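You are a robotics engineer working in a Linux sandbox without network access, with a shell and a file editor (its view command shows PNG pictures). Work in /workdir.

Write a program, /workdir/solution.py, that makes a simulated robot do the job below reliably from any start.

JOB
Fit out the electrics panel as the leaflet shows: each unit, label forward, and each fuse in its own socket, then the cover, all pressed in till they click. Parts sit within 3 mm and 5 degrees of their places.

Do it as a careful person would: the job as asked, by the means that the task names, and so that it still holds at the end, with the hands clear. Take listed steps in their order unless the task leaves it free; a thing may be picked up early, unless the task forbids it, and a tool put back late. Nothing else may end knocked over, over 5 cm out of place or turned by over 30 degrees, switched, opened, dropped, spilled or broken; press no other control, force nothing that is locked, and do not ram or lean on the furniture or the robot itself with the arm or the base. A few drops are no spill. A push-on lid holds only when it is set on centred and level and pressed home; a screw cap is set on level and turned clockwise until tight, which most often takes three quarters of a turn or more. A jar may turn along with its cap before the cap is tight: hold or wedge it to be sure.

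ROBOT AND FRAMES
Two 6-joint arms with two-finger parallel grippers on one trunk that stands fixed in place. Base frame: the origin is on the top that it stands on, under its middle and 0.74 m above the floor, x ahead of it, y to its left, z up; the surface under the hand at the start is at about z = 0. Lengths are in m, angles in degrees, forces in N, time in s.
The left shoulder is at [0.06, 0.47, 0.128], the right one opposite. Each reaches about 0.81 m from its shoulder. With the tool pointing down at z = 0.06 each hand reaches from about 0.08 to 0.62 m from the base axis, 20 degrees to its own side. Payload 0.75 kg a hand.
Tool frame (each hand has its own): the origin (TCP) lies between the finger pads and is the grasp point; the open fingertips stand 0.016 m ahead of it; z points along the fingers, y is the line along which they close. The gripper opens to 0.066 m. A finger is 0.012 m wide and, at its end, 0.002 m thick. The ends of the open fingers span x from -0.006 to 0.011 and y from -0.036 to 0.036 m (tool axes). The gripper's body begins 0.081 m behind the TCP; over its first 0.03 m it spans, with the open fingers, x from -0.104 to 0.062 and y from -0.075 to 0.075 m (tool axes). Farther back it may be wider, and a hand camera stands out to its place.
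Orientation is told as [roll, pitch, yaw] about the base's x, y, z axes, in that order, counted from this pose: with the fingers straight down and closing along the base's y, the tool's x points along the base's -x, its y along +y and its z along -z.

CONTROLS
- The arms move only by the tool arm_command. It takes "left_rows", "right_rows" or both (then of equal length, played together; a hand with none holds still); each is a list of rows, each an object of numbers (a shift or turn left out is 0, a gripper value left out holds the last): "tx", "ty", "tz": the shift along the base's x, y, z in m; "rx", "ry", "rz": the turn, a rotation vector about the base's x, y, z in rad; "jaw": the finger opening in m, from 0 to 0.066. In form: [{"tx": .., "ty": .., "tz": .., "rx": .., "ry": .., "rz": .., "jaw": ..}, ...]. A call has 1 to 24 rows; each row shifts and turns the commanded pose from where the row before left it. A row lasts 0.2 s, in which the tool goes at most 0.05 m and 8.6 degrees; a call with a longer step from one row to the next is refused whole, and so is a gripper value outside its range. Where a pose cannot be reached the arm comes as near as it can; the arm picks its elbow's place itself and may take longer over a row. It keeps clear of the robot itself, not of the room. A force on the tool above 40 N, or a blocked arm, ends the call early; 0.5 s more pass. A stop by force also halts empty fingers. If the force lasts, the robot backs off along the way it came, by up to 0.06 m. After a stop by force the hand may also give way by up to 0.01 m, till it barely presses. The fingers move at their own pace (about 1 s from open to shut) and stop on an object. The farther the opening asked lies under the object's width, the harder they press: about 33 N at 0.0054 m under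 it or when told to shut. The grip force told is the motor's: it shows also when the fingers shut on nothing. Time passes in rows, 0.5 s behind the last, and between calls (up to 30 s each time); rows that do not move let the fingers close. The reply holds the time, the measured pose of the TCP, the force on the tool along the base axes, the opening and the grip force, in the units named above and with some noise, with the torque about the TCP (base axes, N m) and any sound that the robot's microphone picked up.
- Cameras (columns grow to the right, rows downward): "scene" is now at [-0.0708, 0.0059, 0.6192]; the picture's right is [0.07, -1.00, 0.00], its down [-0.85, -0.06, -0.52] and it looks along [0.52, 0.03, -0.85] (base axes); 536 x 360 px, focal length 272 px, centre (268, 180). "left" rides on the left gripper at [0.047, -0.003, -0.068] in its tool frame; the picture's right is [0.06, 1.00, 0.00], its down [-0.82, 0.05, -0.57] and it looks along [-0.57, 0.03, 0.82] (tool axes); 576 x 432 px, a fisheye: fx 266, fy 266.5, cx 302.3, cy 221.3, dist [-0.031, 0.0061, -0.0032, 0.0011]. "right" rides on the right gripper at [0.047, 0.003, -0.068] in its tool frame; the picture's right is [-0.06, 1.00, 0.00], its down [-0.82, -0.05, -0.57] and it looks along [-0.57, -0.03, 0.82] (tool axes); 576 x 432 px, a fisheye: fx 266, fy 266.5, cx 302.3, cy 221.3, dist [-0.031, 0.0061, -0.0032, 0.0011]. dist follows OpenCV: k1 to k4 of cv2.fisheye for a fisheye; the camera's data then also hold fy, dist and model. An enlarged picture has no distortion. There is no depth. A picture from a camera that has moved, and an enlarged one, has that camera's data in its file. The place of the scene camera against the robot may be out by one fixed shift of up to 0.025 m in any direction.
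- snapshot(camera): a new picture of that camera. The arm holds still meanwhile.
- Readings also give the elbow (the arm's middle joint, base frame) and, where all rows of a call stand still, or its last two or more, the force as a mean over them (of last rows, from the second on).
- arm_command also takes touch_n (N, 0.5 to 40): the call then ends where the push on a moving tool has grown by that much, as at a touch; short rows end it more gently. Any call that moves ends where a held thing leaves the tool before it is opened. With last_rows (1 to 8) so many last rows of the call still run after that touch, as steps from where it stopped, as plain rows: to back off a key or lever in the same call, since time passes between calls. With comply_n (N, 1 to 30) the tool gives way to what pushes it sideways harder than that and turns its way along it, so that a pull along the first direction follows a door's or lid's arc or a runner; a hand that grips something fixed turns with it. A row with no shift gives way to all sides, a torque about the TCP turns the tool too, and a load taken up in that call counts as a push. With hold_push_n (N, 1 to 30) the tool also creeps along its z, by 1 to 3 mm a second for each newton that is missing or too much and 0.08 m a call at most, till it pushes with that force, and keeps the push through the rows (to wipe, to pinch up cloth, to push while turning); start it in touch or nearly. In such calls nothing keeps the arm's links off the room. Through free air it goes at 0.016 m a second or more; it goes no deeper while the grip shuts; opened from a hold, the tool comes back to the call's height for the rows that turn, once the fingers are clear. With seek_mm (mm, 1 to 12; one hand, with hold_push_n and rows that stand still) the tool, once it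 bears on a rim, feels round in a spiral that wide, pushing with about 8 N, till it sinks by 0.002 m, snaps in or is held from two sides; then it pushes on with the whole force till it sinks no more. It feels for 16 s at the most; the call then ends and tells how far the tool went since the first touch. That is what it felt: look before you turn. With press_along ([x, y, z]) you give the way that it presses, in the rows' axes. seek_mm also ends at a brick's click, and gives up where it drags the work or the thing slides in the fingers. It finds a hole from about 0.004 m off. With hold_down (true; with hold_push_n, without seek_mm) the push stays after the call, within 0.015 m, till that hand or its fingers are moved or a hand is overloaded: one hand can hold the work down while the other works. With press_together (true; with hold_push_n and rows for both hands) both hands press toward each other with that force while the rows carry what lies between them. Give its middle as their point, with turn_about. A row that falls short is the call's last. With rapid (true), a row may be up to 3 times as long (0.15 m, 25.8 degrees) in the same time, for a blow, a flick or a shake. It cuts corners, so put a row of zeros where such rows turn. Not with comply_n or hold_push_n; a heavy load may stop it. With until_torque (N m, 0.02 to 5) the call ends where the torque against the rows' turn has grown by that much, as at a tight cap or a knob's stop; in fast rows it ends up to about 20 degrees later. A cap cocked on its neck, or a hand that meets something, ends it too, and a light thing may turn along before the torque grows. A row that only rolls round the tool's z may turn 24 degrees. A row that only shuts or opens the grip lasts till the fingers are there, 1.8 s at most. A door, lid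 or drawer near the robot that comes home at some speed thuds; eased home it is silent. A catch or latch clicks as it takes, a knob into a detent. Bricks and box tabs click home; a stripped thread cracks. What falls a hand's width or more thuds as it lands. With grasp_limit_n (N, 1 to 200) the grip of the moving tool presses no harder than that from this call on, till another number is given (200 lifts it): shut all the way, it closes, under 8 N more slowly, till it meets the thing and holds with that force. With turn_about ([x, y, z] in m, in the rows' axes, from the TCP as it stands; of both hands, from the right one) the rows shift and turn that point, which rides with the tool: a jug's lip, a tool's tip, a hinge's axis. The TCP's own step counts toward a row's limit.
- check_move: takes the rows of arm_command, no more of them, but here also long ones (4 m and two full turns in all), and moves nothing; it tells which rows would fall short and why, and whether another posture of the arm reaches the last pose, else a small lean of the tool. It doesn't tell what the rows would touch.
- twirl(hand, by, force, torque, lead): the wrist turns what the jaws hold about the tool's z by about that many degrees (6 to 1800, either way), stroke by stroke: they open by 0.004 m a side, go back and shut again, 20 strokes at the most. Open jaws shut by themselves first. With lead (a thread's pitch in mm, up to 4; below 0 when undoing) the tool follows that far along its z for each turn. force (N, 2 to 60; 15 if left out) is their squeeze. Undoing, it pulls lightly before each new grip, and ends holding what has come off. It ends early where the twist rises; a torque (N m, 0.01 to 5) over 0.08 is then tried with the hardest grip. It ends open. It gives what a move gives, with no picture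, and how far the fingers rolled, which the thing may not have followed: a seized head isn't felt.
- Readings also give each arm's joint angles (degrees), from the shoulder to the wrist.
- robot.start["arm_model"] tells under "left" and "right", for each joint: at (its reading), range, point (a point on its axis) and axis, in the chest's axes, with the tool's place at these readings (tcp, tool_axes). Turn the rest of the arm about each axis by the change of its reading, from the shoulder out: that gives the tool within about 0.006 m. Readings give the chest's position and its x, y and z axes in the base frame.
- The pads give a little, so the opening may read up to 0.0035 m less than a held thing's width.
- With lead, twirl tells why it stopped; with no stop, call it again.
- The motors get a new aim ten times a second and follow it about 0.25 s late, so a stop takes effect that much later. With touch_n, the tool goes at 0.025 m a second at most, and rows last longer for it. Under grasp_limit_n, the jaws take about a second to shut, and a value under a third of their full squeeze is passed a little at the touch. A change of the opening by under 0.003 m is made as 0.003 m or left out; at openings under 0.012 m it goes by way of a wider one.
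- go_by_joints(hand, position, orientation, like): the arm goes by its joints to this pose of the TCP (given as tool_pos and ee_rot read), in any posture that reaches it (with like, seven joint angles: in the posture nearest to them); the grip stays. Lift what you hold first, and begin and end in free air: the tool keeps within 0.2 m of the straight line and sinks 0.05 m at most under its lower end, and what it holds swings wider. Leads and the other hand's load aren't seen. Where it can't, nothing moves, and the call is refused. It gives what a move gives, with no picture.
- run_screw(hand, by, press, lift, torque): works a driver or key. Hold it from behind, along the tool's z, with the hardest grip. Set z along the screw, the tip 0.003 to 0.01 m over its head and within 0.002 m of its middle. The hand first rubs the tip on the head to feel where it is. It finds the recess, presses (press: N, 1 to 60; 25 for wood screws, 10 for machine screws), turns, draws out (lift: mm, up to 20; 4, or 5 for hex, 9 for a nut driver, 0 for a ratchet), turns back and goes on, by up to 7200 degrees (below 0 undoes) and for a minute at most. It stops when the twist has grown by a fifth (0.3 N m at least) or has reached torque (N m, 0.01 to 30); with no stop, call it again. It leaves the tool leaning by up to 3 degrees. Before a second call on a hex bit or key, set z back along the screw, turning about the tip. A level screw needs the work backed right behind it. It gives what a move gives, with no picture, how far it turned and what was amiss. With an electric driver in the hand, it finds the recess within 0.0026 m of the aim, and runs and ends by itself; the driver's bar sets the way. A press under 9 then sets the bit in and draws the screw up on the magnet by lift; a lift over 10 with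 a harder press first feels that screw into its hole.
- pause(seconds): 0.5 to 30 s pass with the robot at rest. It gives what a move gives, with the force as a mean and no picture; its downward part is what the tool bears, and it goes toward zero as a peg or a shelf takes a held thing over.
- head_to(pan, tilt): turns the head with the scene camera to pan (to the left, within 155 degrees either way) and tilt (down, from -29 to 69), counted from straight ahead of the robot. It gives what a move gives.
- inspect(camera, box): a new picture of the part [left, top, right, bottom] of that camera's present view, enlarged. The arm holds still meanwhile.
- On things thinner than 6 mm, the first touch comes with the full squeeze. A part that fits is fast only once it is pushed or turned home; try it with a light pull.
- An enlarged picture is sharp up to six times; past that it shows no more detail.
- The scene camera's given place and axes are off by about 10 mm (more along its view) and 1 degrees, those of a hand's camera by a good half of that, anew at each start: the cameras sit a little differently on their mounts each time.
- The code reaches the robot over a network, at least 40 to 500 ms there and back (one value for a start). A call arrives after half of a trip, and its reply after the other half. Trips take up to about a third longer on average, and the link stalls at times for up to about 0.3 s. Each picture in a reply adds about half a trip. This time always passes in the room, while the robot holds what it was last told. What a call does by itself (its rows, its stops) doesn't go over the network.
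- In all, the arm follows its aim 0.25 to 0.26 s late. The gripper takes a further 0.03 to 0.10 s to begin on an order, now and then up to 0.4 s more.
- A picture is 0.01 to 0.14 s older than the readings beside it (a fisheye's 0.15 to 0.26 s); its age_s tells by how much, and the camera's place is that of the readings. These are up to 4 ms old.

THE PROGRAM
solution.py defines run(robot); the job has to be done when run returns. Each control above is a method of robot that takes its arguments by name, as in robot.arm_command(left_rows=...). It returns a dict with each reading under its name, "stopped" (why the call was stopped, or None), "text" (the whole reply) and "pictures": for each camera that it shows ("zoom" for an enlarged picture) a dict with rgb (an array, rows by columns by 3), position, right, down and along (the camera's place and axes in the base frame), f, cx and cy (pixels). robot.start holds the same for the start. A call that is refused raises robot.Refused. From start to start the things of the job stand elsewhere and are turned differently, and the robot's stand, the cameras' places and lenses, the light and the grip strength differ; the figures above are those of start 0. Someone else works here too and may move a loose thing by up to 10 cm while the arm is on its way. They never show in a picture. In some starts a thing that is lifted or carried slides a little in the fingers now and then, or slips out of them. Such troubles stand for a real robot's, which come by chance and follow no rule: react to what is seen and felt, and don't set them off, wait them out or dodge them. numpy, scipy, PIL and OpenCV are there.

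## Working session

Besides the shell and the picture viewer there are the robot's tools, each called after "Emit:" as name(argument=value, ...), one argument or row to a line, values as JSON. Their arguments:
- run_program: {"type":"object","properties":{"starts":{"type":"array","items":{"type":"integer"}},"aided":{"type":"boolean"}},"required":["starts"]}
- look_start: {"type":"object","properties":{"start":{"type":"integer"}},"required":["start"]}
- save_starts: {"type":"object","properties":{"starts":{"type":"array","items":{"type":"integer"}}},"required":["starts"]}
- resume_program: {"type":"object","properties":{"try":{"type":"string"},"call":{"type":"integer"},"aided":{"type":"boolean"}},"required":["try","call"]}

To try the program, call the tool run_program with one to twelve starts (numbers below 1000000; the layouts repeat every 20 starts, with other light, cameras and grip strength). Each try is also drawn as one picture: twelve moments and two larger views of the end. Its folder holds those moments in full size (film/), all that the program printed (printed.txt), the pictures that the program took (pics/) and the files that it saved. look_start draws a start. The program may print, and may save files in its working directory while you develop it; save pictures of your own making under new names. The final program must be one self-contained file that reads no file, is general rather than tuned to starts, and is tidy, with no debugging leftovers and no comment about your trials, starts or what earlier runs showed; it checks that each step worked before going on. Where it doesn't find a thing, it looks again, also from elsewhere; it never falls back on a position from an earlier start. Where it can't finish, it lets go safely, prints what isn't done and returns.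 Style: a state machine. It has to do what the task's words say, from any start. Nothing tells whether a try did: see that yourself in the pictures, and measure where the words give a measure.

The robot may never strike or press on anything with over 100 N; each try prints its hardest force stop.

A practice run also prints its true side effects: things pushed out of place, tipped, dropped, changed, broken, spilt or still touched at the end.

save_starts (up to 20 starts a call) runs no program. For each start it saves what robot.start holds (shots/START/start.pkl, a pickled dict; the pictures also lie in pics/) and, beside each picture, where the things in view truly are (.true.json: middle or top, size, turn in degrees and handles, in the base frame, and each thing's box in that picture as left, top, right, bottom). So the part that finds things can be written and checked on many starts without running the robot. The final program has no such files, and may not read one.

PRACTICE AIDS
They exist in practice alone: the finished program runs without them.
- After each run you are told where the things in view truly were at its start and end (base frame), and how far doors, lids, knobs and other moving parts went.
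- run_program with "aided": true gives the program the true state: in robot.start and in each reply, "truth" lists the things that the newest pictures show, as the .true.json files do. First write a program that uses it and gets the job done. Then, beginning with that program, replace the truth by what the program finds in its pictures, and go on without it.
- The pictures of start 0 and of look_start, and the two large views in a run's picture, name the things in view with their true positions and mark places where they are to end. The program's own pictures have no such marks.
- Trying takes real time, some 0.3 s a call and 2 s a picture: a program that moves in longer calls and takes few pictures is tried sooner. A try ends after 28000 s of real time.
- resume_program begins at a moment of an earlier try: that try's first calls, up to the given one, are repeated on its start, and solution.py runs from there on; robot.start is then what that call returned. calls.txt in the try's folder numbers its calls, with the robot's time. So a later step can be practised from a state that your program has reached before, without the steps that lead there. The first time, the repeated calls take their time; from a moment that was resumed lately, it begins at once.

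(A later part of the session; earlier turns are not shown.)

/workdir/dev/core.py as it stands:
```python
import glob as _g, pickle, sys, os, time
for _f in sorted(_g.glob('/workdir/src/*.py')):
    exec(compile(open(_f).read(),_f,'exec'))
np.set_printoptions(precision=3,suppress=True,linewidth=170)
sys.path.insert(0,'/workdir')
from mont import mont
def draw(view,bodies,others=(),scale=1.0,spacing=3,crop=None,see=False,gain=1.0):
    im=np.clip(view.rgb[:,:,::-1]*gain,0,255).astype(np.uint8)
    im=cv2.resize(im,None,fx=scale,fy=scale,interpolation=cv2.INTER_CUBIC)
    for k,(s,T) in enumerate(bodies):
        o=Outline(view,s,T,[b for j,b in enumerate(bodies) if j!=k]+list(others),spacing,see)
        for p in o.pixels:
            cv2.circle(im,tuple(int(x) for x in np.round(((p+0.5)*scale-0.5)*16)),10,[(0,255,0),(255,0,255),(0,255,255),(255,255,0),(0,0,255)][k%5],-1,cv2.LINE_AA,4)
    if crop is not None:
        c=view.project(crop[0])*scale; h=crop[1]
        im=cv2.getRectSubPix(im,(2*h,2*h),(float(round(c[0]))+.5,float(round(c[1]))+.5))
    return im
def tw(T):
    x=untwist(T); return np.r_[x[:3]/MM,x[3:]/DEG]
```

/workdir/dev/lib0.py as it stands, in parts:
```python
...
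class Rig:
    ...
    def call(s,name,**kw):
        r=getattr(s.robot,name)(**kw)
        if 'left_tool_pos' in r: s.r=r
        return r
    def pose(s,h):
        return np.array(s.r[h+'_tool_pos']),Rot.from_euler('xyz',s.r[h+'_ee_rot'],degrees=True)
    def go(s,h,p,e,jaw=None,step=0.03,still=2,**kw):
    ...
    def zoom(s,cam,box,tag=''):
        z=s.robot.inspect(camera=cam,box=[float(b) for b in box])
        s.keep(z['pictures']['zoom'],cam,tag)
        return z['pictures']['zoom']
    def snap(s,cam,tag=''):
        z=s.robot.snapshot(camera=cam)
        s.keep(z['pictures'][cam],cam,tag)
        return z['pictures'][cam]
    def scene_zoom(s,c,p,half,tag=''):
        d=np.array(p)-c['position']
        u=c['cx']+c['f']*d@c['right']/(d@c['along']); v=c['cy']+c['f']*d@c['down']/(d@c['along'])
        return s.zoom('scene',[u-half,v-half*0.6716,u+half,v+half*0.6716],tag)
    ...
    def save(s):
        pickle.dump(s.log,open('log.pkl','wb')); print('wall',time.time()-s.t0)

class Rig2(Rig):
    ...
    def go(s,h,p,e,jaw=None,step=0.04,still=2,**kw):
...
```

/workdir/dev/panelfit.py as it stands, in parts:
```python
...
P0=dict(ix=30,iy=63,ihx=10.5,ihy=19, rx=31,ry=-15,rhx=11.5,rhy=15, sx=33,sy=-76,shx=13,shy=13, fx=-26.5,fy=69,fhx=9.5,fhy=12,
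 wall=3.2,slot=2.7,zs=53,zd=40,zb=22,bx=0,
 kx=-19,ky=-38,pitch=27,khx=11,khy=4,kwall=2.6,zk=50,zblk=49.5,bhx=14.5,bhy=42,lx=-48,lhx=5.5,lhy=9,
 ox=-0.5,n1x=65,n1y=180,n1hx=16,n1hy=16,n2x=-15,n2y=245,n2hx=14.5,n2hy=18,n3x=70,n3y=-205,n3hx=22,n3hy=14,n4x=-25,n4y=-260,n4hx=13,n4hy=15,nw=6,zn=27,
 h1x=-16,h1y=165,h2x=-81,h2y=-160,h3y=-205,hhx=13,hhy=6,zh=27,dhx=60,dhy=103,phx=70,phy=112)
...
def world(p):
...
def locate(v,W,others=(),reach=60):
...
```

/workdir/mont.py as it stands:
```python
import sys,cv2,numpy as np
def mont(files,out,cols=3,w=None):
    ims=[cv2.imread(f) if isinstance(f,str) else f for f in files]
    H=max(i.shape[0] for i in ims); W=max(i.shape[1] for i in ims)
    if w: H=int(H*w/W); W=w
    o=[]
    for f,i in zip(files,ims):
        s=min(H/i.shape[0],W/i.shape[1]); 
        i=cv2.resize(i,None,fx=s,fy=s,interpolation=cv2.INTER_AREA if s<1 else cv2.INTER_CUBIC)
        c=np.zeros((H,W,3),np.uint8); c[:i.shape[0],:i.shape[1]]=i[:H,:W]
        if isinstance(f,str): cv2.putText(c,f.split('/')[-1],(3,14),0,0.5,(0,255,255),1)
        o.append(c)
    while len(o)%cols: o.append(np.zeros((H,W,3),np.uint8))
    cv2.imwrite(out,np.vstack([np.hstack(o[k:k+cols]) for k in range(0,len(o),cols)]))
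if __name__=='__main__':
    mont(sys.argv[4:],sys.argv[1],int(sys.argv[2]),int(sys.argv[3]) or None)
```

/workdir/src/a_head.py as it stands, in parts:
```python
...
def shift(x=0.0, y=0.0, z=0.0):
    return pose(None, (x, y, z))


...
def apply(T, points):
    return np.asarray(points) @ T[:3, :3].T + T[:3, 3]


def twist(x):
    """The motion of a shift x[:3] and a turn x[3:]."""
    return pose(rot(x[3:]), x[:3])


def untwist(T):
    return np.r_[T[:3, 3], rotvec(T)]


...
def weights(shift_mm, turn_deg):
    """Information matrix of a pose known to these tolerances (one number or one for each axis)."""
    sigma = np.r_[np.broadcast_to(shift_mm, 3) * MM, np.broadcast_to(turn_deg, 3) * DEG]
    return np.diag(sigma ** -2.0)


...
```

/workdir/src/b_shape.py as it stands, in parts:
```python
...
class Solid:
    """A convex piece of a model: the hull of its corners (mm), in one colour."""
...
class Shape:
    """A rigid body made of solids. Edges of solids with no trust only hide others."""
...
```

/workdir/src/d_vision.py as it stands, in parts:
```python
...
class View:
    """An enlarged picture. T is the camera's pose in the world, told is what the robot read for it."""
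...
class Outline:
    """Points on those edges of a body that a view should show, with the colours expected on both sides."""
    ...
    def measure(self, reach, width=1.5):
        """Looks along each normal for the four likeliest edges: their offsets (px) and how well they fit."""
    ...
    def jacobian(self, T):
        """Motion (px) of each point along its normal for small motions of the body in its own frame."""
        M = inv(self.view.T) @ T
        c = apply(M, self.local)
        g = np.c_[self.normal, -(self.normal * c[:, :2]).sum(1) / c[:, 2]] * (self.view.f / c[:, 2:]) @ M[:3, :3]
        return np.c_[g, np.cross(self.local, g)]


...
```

View /workdir/tmp/m.png

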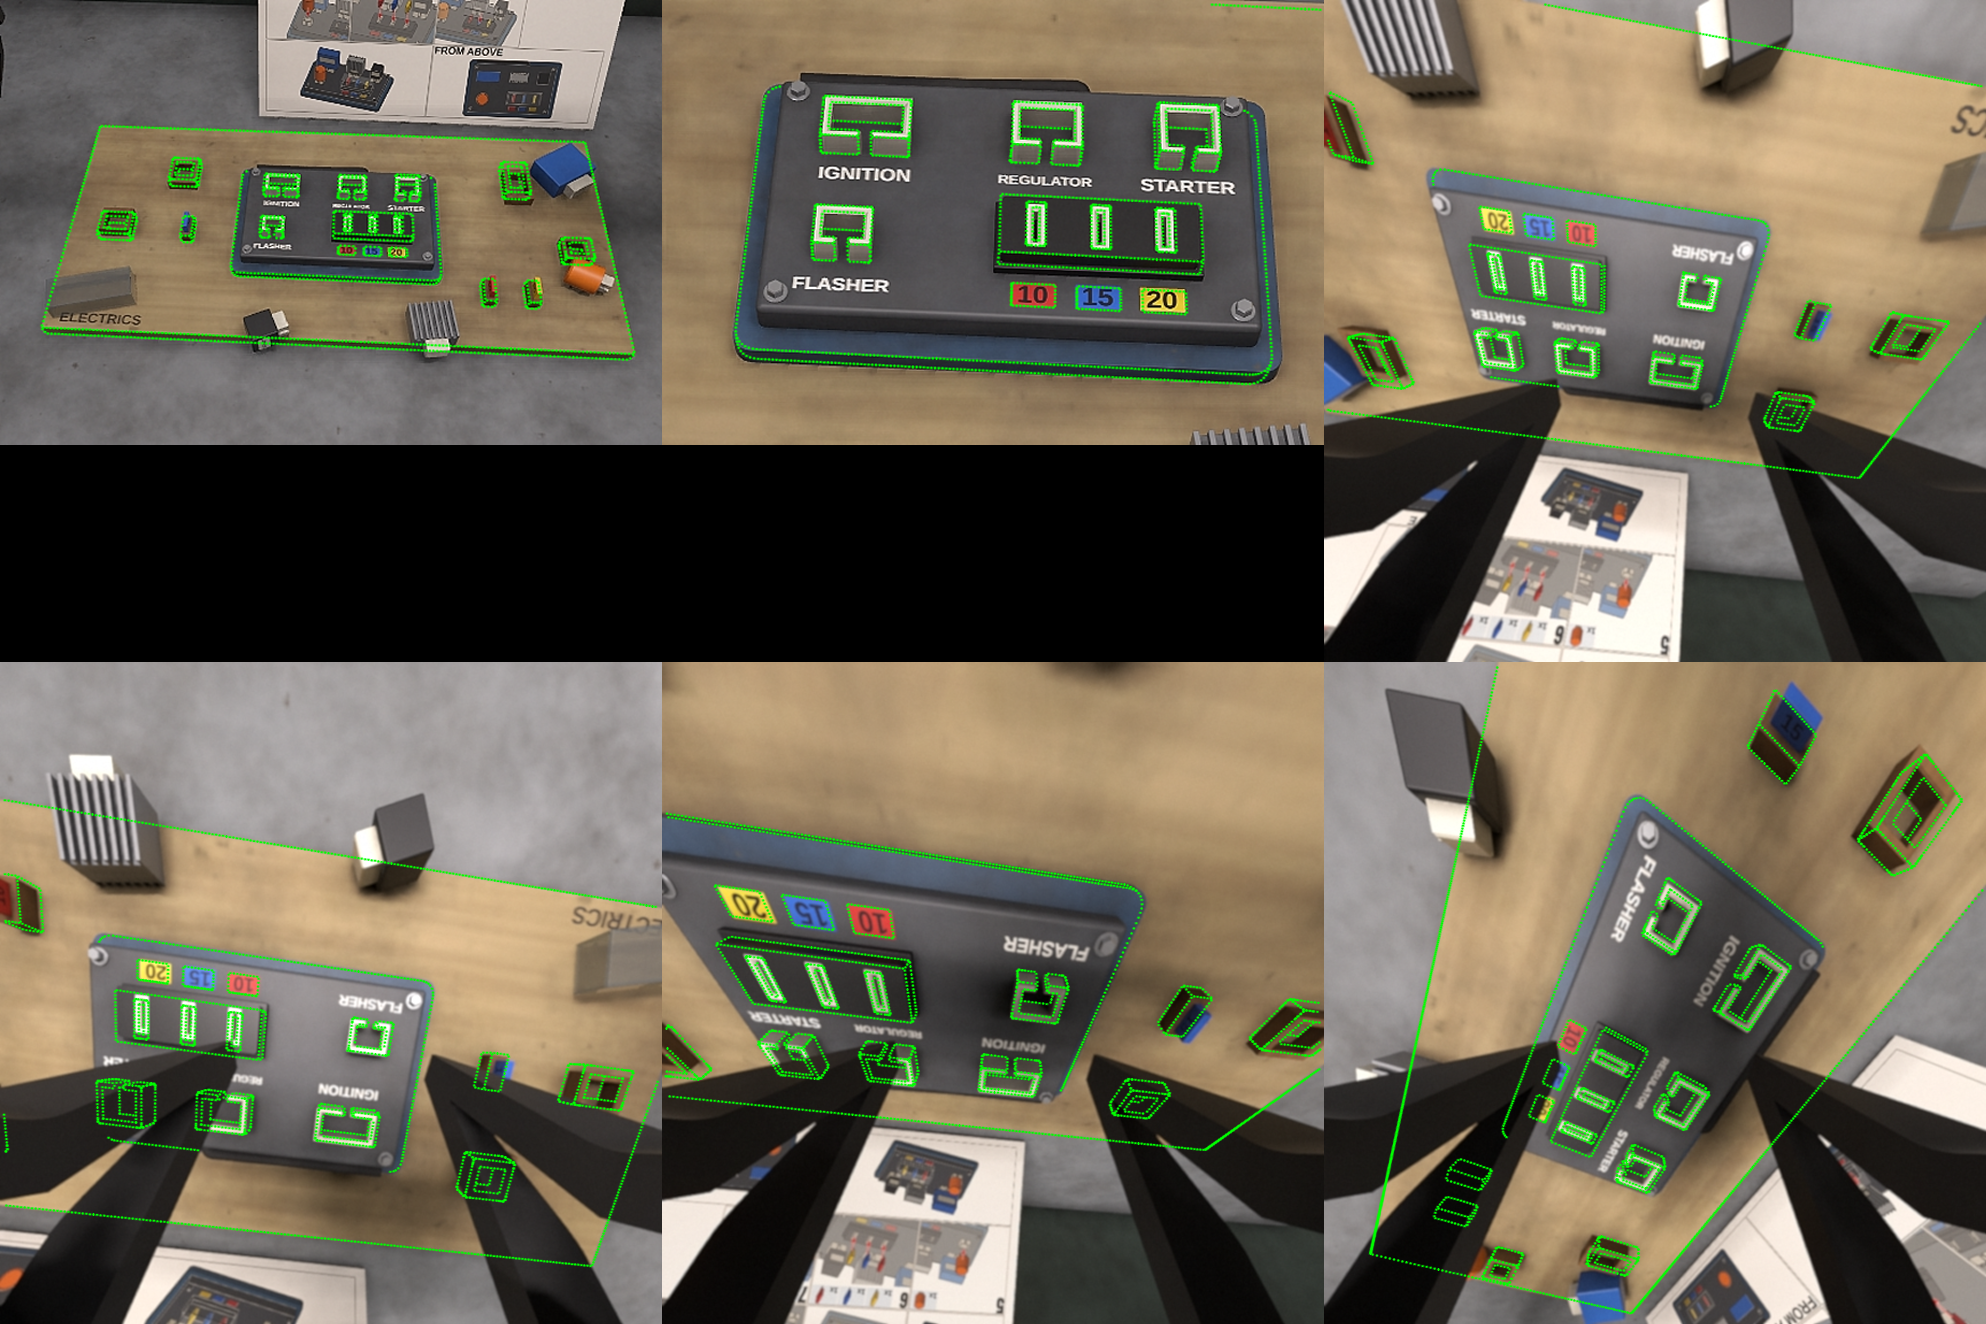

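```bash
cd /workdir; cat > dev/ba.py <<'EOF'
from core import *
def edge_corners(S):
    ia=[];ib=[];off=0
    for s in S.solids:
        if s.trust>0:
            for e in s.edges:
                ia.append(off+np.argmin(np.linalg.norm(s.corners-e[:3],axis=1))); ib.append(off+np.argmin(np.linalg.norm(s.corners-e[3:6],axis=1)))
        off+=len(s.corners)
    return np.array(ia),np.array(ib)
def ba(build,P,free,groups,reaches=(5,4,3,2,2),sig=None,spacing=3,see=False,verbose=True):
    """groups: dicts with views, T, others (list or function of view), prior (T,info), key (build argument)"""
    P=dict(P); P0=dict(P); sig=sig or {}
    for reach in reaches:
        cache={}
        def get(key):
            if key not in cache:
                b=(lambda p:build(p)) if key is None else (lambda p:build(p,key))
                S=b(P); D=np.stack([(b({**P,k:P[k]+1e-3}).corners-S.corners)/1e-3 for k in free],-1)
                cache[key]=(S,D)+edge_corners(S)
            return cache[key]
        n=len(free); N=n+6*len(groups); rows=[]
        for gi,g in enumerate(groups):
            for v in g['views']:
                S,D,ia,ib=get(getattr(v,'key',g.get('key')))
                oth=g.get('others',()); oth=oth(v) if callable(oth) else oth
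                o=Outline(v,S,g['T'],oth,spacing,see)
                if len(o.pixels)<6: continue
                o.measure(reach,4 if see else 1.5)
                J=o.jacobian(g['T'])
                a,b=S.corners[ia[o.edge]],S.corners[ib[o.edge]]
                t=(((o.local-a)*(b-a)).sum(1)/((b-a)**2).sum(1))[:,None,None]
                Jp=np.einsum('ni,nik->nk',J[:,:3],D[ia[o.edge]]*(1-t)+D[ib[o.edge]]*t)
                rows.append((gi,o,np.c_[Jp,J]))
        x=np.zeros(N)
        for blur in np.geomspace(max(reach/2,1),max(reach/4,0.8),5):
            H=np.zeros((N,N)); b=np.zeros(N); sc=[]
            for gi,o,J in rows:
                idx=np.r_[np.arange(n),n+6*gi+np.arange(6)]
                m=J@x[idx]; err=o.offsets-m[:,None]; lk=o.fits*np.exp(-0.5*(err/blur)**2); tot=lk.sum(1)
                r=(lk*err).sum(1)/(tot+1e-9); w=o.trust*tot/(tot+0.2)/blur**2/5
                H[np.ix_(idx,idx)]+=J.T@(J*w[:,None]); b[idx]+=J.T@(w*r); sc.append(lk.max(1)@o.trust/o.trust.sum())
            for k,name in enumerate(free):
                s=sig.get(name,3.0); H[k,k]+=s**-2; b[k]+=(P0[name]-P[name]-x[k])*s**-2
            for gi,g in enumerate(groups):
                c,K=g.get('prior') or (g['T'],weights(20,20)); i=slice(n+6*gi,n+6*gi+6)
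                H[i,i]+=K; b[i]+=K@(untwist(inv(g['T'])@c)-x[i])
            x+=np.linalg.solve(H,b)
        for k,name in enumerate(free): P[name]=round(float(P[name]+x[k]),3)
        for gi,g in enumerate(groups): g['T']=g['T']@twist(x[n+6*gi:n+6*gi+6])
        if verbose: print('reach',reach,'score',np.mean(sc).round(3),'max step',np.abs(x[:n]).max().round(2))
    C=np.sqrt(np.diag(np.linalg.inv(H)))[:n]
    if verbose: print(' '.join(f'{k}={P[k]:.2f}'+(f'(±{c:.1f})' if c>0.15 else '') for k,c in zip(free,C)))
    return P
EOF
cat > dev/t2.py <<'EOF'
import sys; sys.path.insert(0,'/workdir/dev')
from panelfit import *
from ba import ba
def toolT(r,h): return pose(Rotation.from_euler('xyz',r[h+'_ee_rot'],degrees=True).as_matrix()@np.diag([-1.,1,-1]),r[h+'_tool_pos'])
FING=Shape([Solid([(x,s*y,z) for x,y,z in[(-9,29,20),(13,29,20),(-9,40,20),(13,40,20),(-25,29,-50),(25,29,-50),(-25,66,-45),(25,66,-45)]],(20,20,20),0) for s in(1,-1)])
W=world(P0); G=[]
for run,X in(('005_start0',0.345),('005_start2',0.295)):
    L=pickle.load(open(f'runs/{run}/log.pkl','rb'))
    for e in L[1:]:
        v=View(e['pic']); v.T=shift(-X)@v.told; v.e=e; v.X=X
        oth=[] if e['cam']=='scene' else [(FING,shift(-X)@toolT(e['r'],e['cam']))]
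        if e['tag'] in('wide','board'):
            T0=v.T.copy()
            # fingers ride with the camera
            s=locate(v,W,[])
            C=v.T@inv(T0); G.append(dict(views=[v],T=np.eye(4),others=[(a,C@b) for a,b in oth],run=run))
            print(run,e['cam'],round(s,2),tw(inv(T0)@v.T))
        else:
            v.T=C@v.T; G[-1]['views'].append(v)
free=[k for k in P0 if k not in('dhx','dhy','zblk','bhx','bhy')]
P=ba(world,P0,free,G,(6,5,4,3,2,2),sig=dict(bx=0.01,phy=0.05))
for g in G:
    for v in g['views']: v.T=inv(g['T'])@v.T
pickle.dump((P,[(g['run'],g['views'][0].e['cam'],g['views'][0].e['r'],g['views'][0].e['cmd'],g['views'][0].told,shift(g['views'][0].X)@g['views'][0].T) for g in G]),open('tmp/panel.pkl','wb'))
W=world(P)
mont([draw(G[k]['views'][-1],[(W,np.eye(4))],spacing=5) for k in (0,2,3,17,18,13)],'tmp/m.png',3)
EOF
python3 dev/t2.py > tmp/o.txt; head -12 tmp/o.txt; sed -n '17,22p;32,38p;48,52p' tmp/o.txt; tail -7 tmp/o.txt
cat > solution.py <<'EOF'
import sys; sys.path.insert(0,'/workdir/dev')
from lib0 import *
def run(robot):
    g=Rig2(robot); print(time.ctime())
    g.go('left',[0.3,0.33,0.22],[0,0,0]); g.go('right',[0.3,-0.33,0.22],[0,0,0])
    g.call('head_to',pan=0,tilt=50)
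    c=g.snap('scene')
    g.scene_zoom(c,[0.3,0,0.03],130,'board')
    for h,sg in (('left',1),('right',-1)):
        for w in (0.066,0.045,0.028,0.012,0.0):
            g.go(h,[0.3,0.33*sg,0.22],[0,0,0],jaw=w,still=4)
            g.zoom(h,[122,0,482,360],'own')
            g.zoom(h,[192,110,412,330],'ownnear')
        g.go(h,[0.3,0.33*sg,0.22],[0,0,0],jaw=0.066)
    if robot.start['head pan, tilt'][0]==3.8:
      h='right'
      p=np.array([0.15,-0.05,0.2])
      for w,yaw in ((0.066,0),(0.0,0),(0.0,90),(0.04,60),(0.04,130),(0.04,180)):
        R=Rot.from_euler('y',-55,degrees=True)*Rot.from_euler('z',yaw,degrees=True)
        g.go(h,p,R,jaw=w,still=4)
        g.zoom(h,[122,0,482,360],'wide')
        z=R.apply([0,0,-1])
        g.scene_zoom(c,p-0.03*z,55,'finger')
        g.scene_zoom(c,p-0.08*z,120,'hand')
    g.save(); print(time.ctime())
EOF
```

```text
005_start0 scene 0.65 [-5.79   3.609  7.356  0.012 -0.093  0.898]
005_start0 left 0.42 [-3.17   2.444  2.017 -0.068  0.606 -4.132]
005_start0 left 0.37 [-4.163  1.15   3.508 -0.162  0.698 -3.778]
005_start0 left 0.41 [-2.849  1.732  1.976  0.129  0.635 -4.221]
005_start0 left 0.37 [-3.223  4.402  5.279 -1.112  1.351 -3.202]
005_start0 left 0.39 [-3.413  1.746  4.444 -1.283  1.692 -3.422]
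005_start0 left 0.43 [-2.623  2.698  4.636 -1.297  2.024 -3.482]
005_start0 left 0.31 [-4.058  0.878  4.644 -0.729  3.573 -2.395]
005_start0 left 0.35 [-1.934  2.407  4.041 -0.39   2.776 -2.433]
005_start0 left 0.39 [-3.58   1.964  4.368 -1.258  1.649 -3.341]
005_start0 left 0.44 [-1.778  1.947  1.608  0.491  0.569 -4.475]
005_start0 left 0.43 [-2.23   1.625  1.656  1.474  2.078 -3.136]
005_start0 right 0.39 [-1.903  1.803  2.482 -1.242  0.429 -1.889]
005_start0 right 0.32 [-1.028  2.089  2.809 -1.082 -0.036 -1.645]
005_start0 right 0.36 [-3.223  3.614  1.866 -1.169  1.227 -2.285]
005_start0 right 0.38 [-1.134  0.868 -1.988  0.621 -0.308 -2.628]
005_start0 right 0.4 [-6.038 -0.555 -0.442  0.442  1.14  -3.064]
005_start0 right 0.41 [-3.324  1.427 -1.64   1.294  1.323 -3.617]
005_start2 scene 0.66 [-16.228   7.18    2.481   1.374  -0.397   0.702]
005_start2 left 0.48 [ 7.044  7.016 -5.678  0.284  0.712 -1.26 ]
005_start2 left 0.41 [ 5.014  5.92  -6.601  0.44   1.011 -1.023]
005_start2 left 0.43 [ 7.574  5.626 -4.019  0.052  0.596 -1.214]
005_start2 left 0.43 [ 6.125  1.962 -7.673  0.784  0.28  -1.477]
005_start2 left 0.44 [ 6.065  1.973 -8.064  0.65   0.153 -1.457]
005_start2 left 0.49 [ 6.191  2.141 -8.044  0.512  0.11  -1.647]
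005_start2 right 0.38 [-10.746   9.929  10.257   2.302   1.111  -5.358]
005_start2 right 0.33 [-10.199  13.123   4.547   2.629   1.483  -5.362]
005_start2 right 0.12 [-12.956   1.548  -2.335  -4.6    -1.207  -1.374]
005_start2 right 0.35 [-11.943  -3.407   0.853   3.84    4.254  -4.368]
005_start2 right 0.4 [-13.35   -3.227  -0.556   2.607   4.573  -3.019]
reach 6 score 0.573 max step 2.01
reach 5 score 0.611 max step 1.27
reach 4 score 0.621 max step 2.54
reach 3 score 0.601 max step 0.25
reach 2 score 0.606 max step 0.11
reach 2 score 0.608 max step 0.04
ix=30.12 iy=62.19 ihx=10.51 ihy=18.54 rx=30.14 ry=-14.04 rhx=11.51 rhy=14.51 sx=30.18 sy=-74.23 shx=12.53 shy=12.52 fx=-26.07 fy=68.21 fhx=9.02 fhy=11.52 wall=3.19 slot=2.37 zs=53.21 zd=40.44 zb=24.18 bx=0.00 kx=-20.22 ky=-36.12 pitch=26.07 khx=12.23 khy=3.71 kwall=2.75 zk=52.21 lx=-48.14 lhx=5.63 lhy=9.12 ox=0.02 n1x=65.22 n1y=180.72 n1hx=16.52 n1hy=16.78 n2x=-12.28 n2y=245.93 n2hx=12.65 n2hy=17.16 n3x=67.47 n3y=-205.72 n3hx=20.35 n3hy=15.09 n4x=-25.01 n4y=-256.08 n4hx=13.67 n4hy=14.06 nw=5.10 zn=26.80 h1x=-15.05 h1y=165.65 h2x=-80.17 h2y=-160.60 h3y=-205.72 hhx=12.78 hhy=6.11 zh=25.98 phx=70.23 phy=112.33
```

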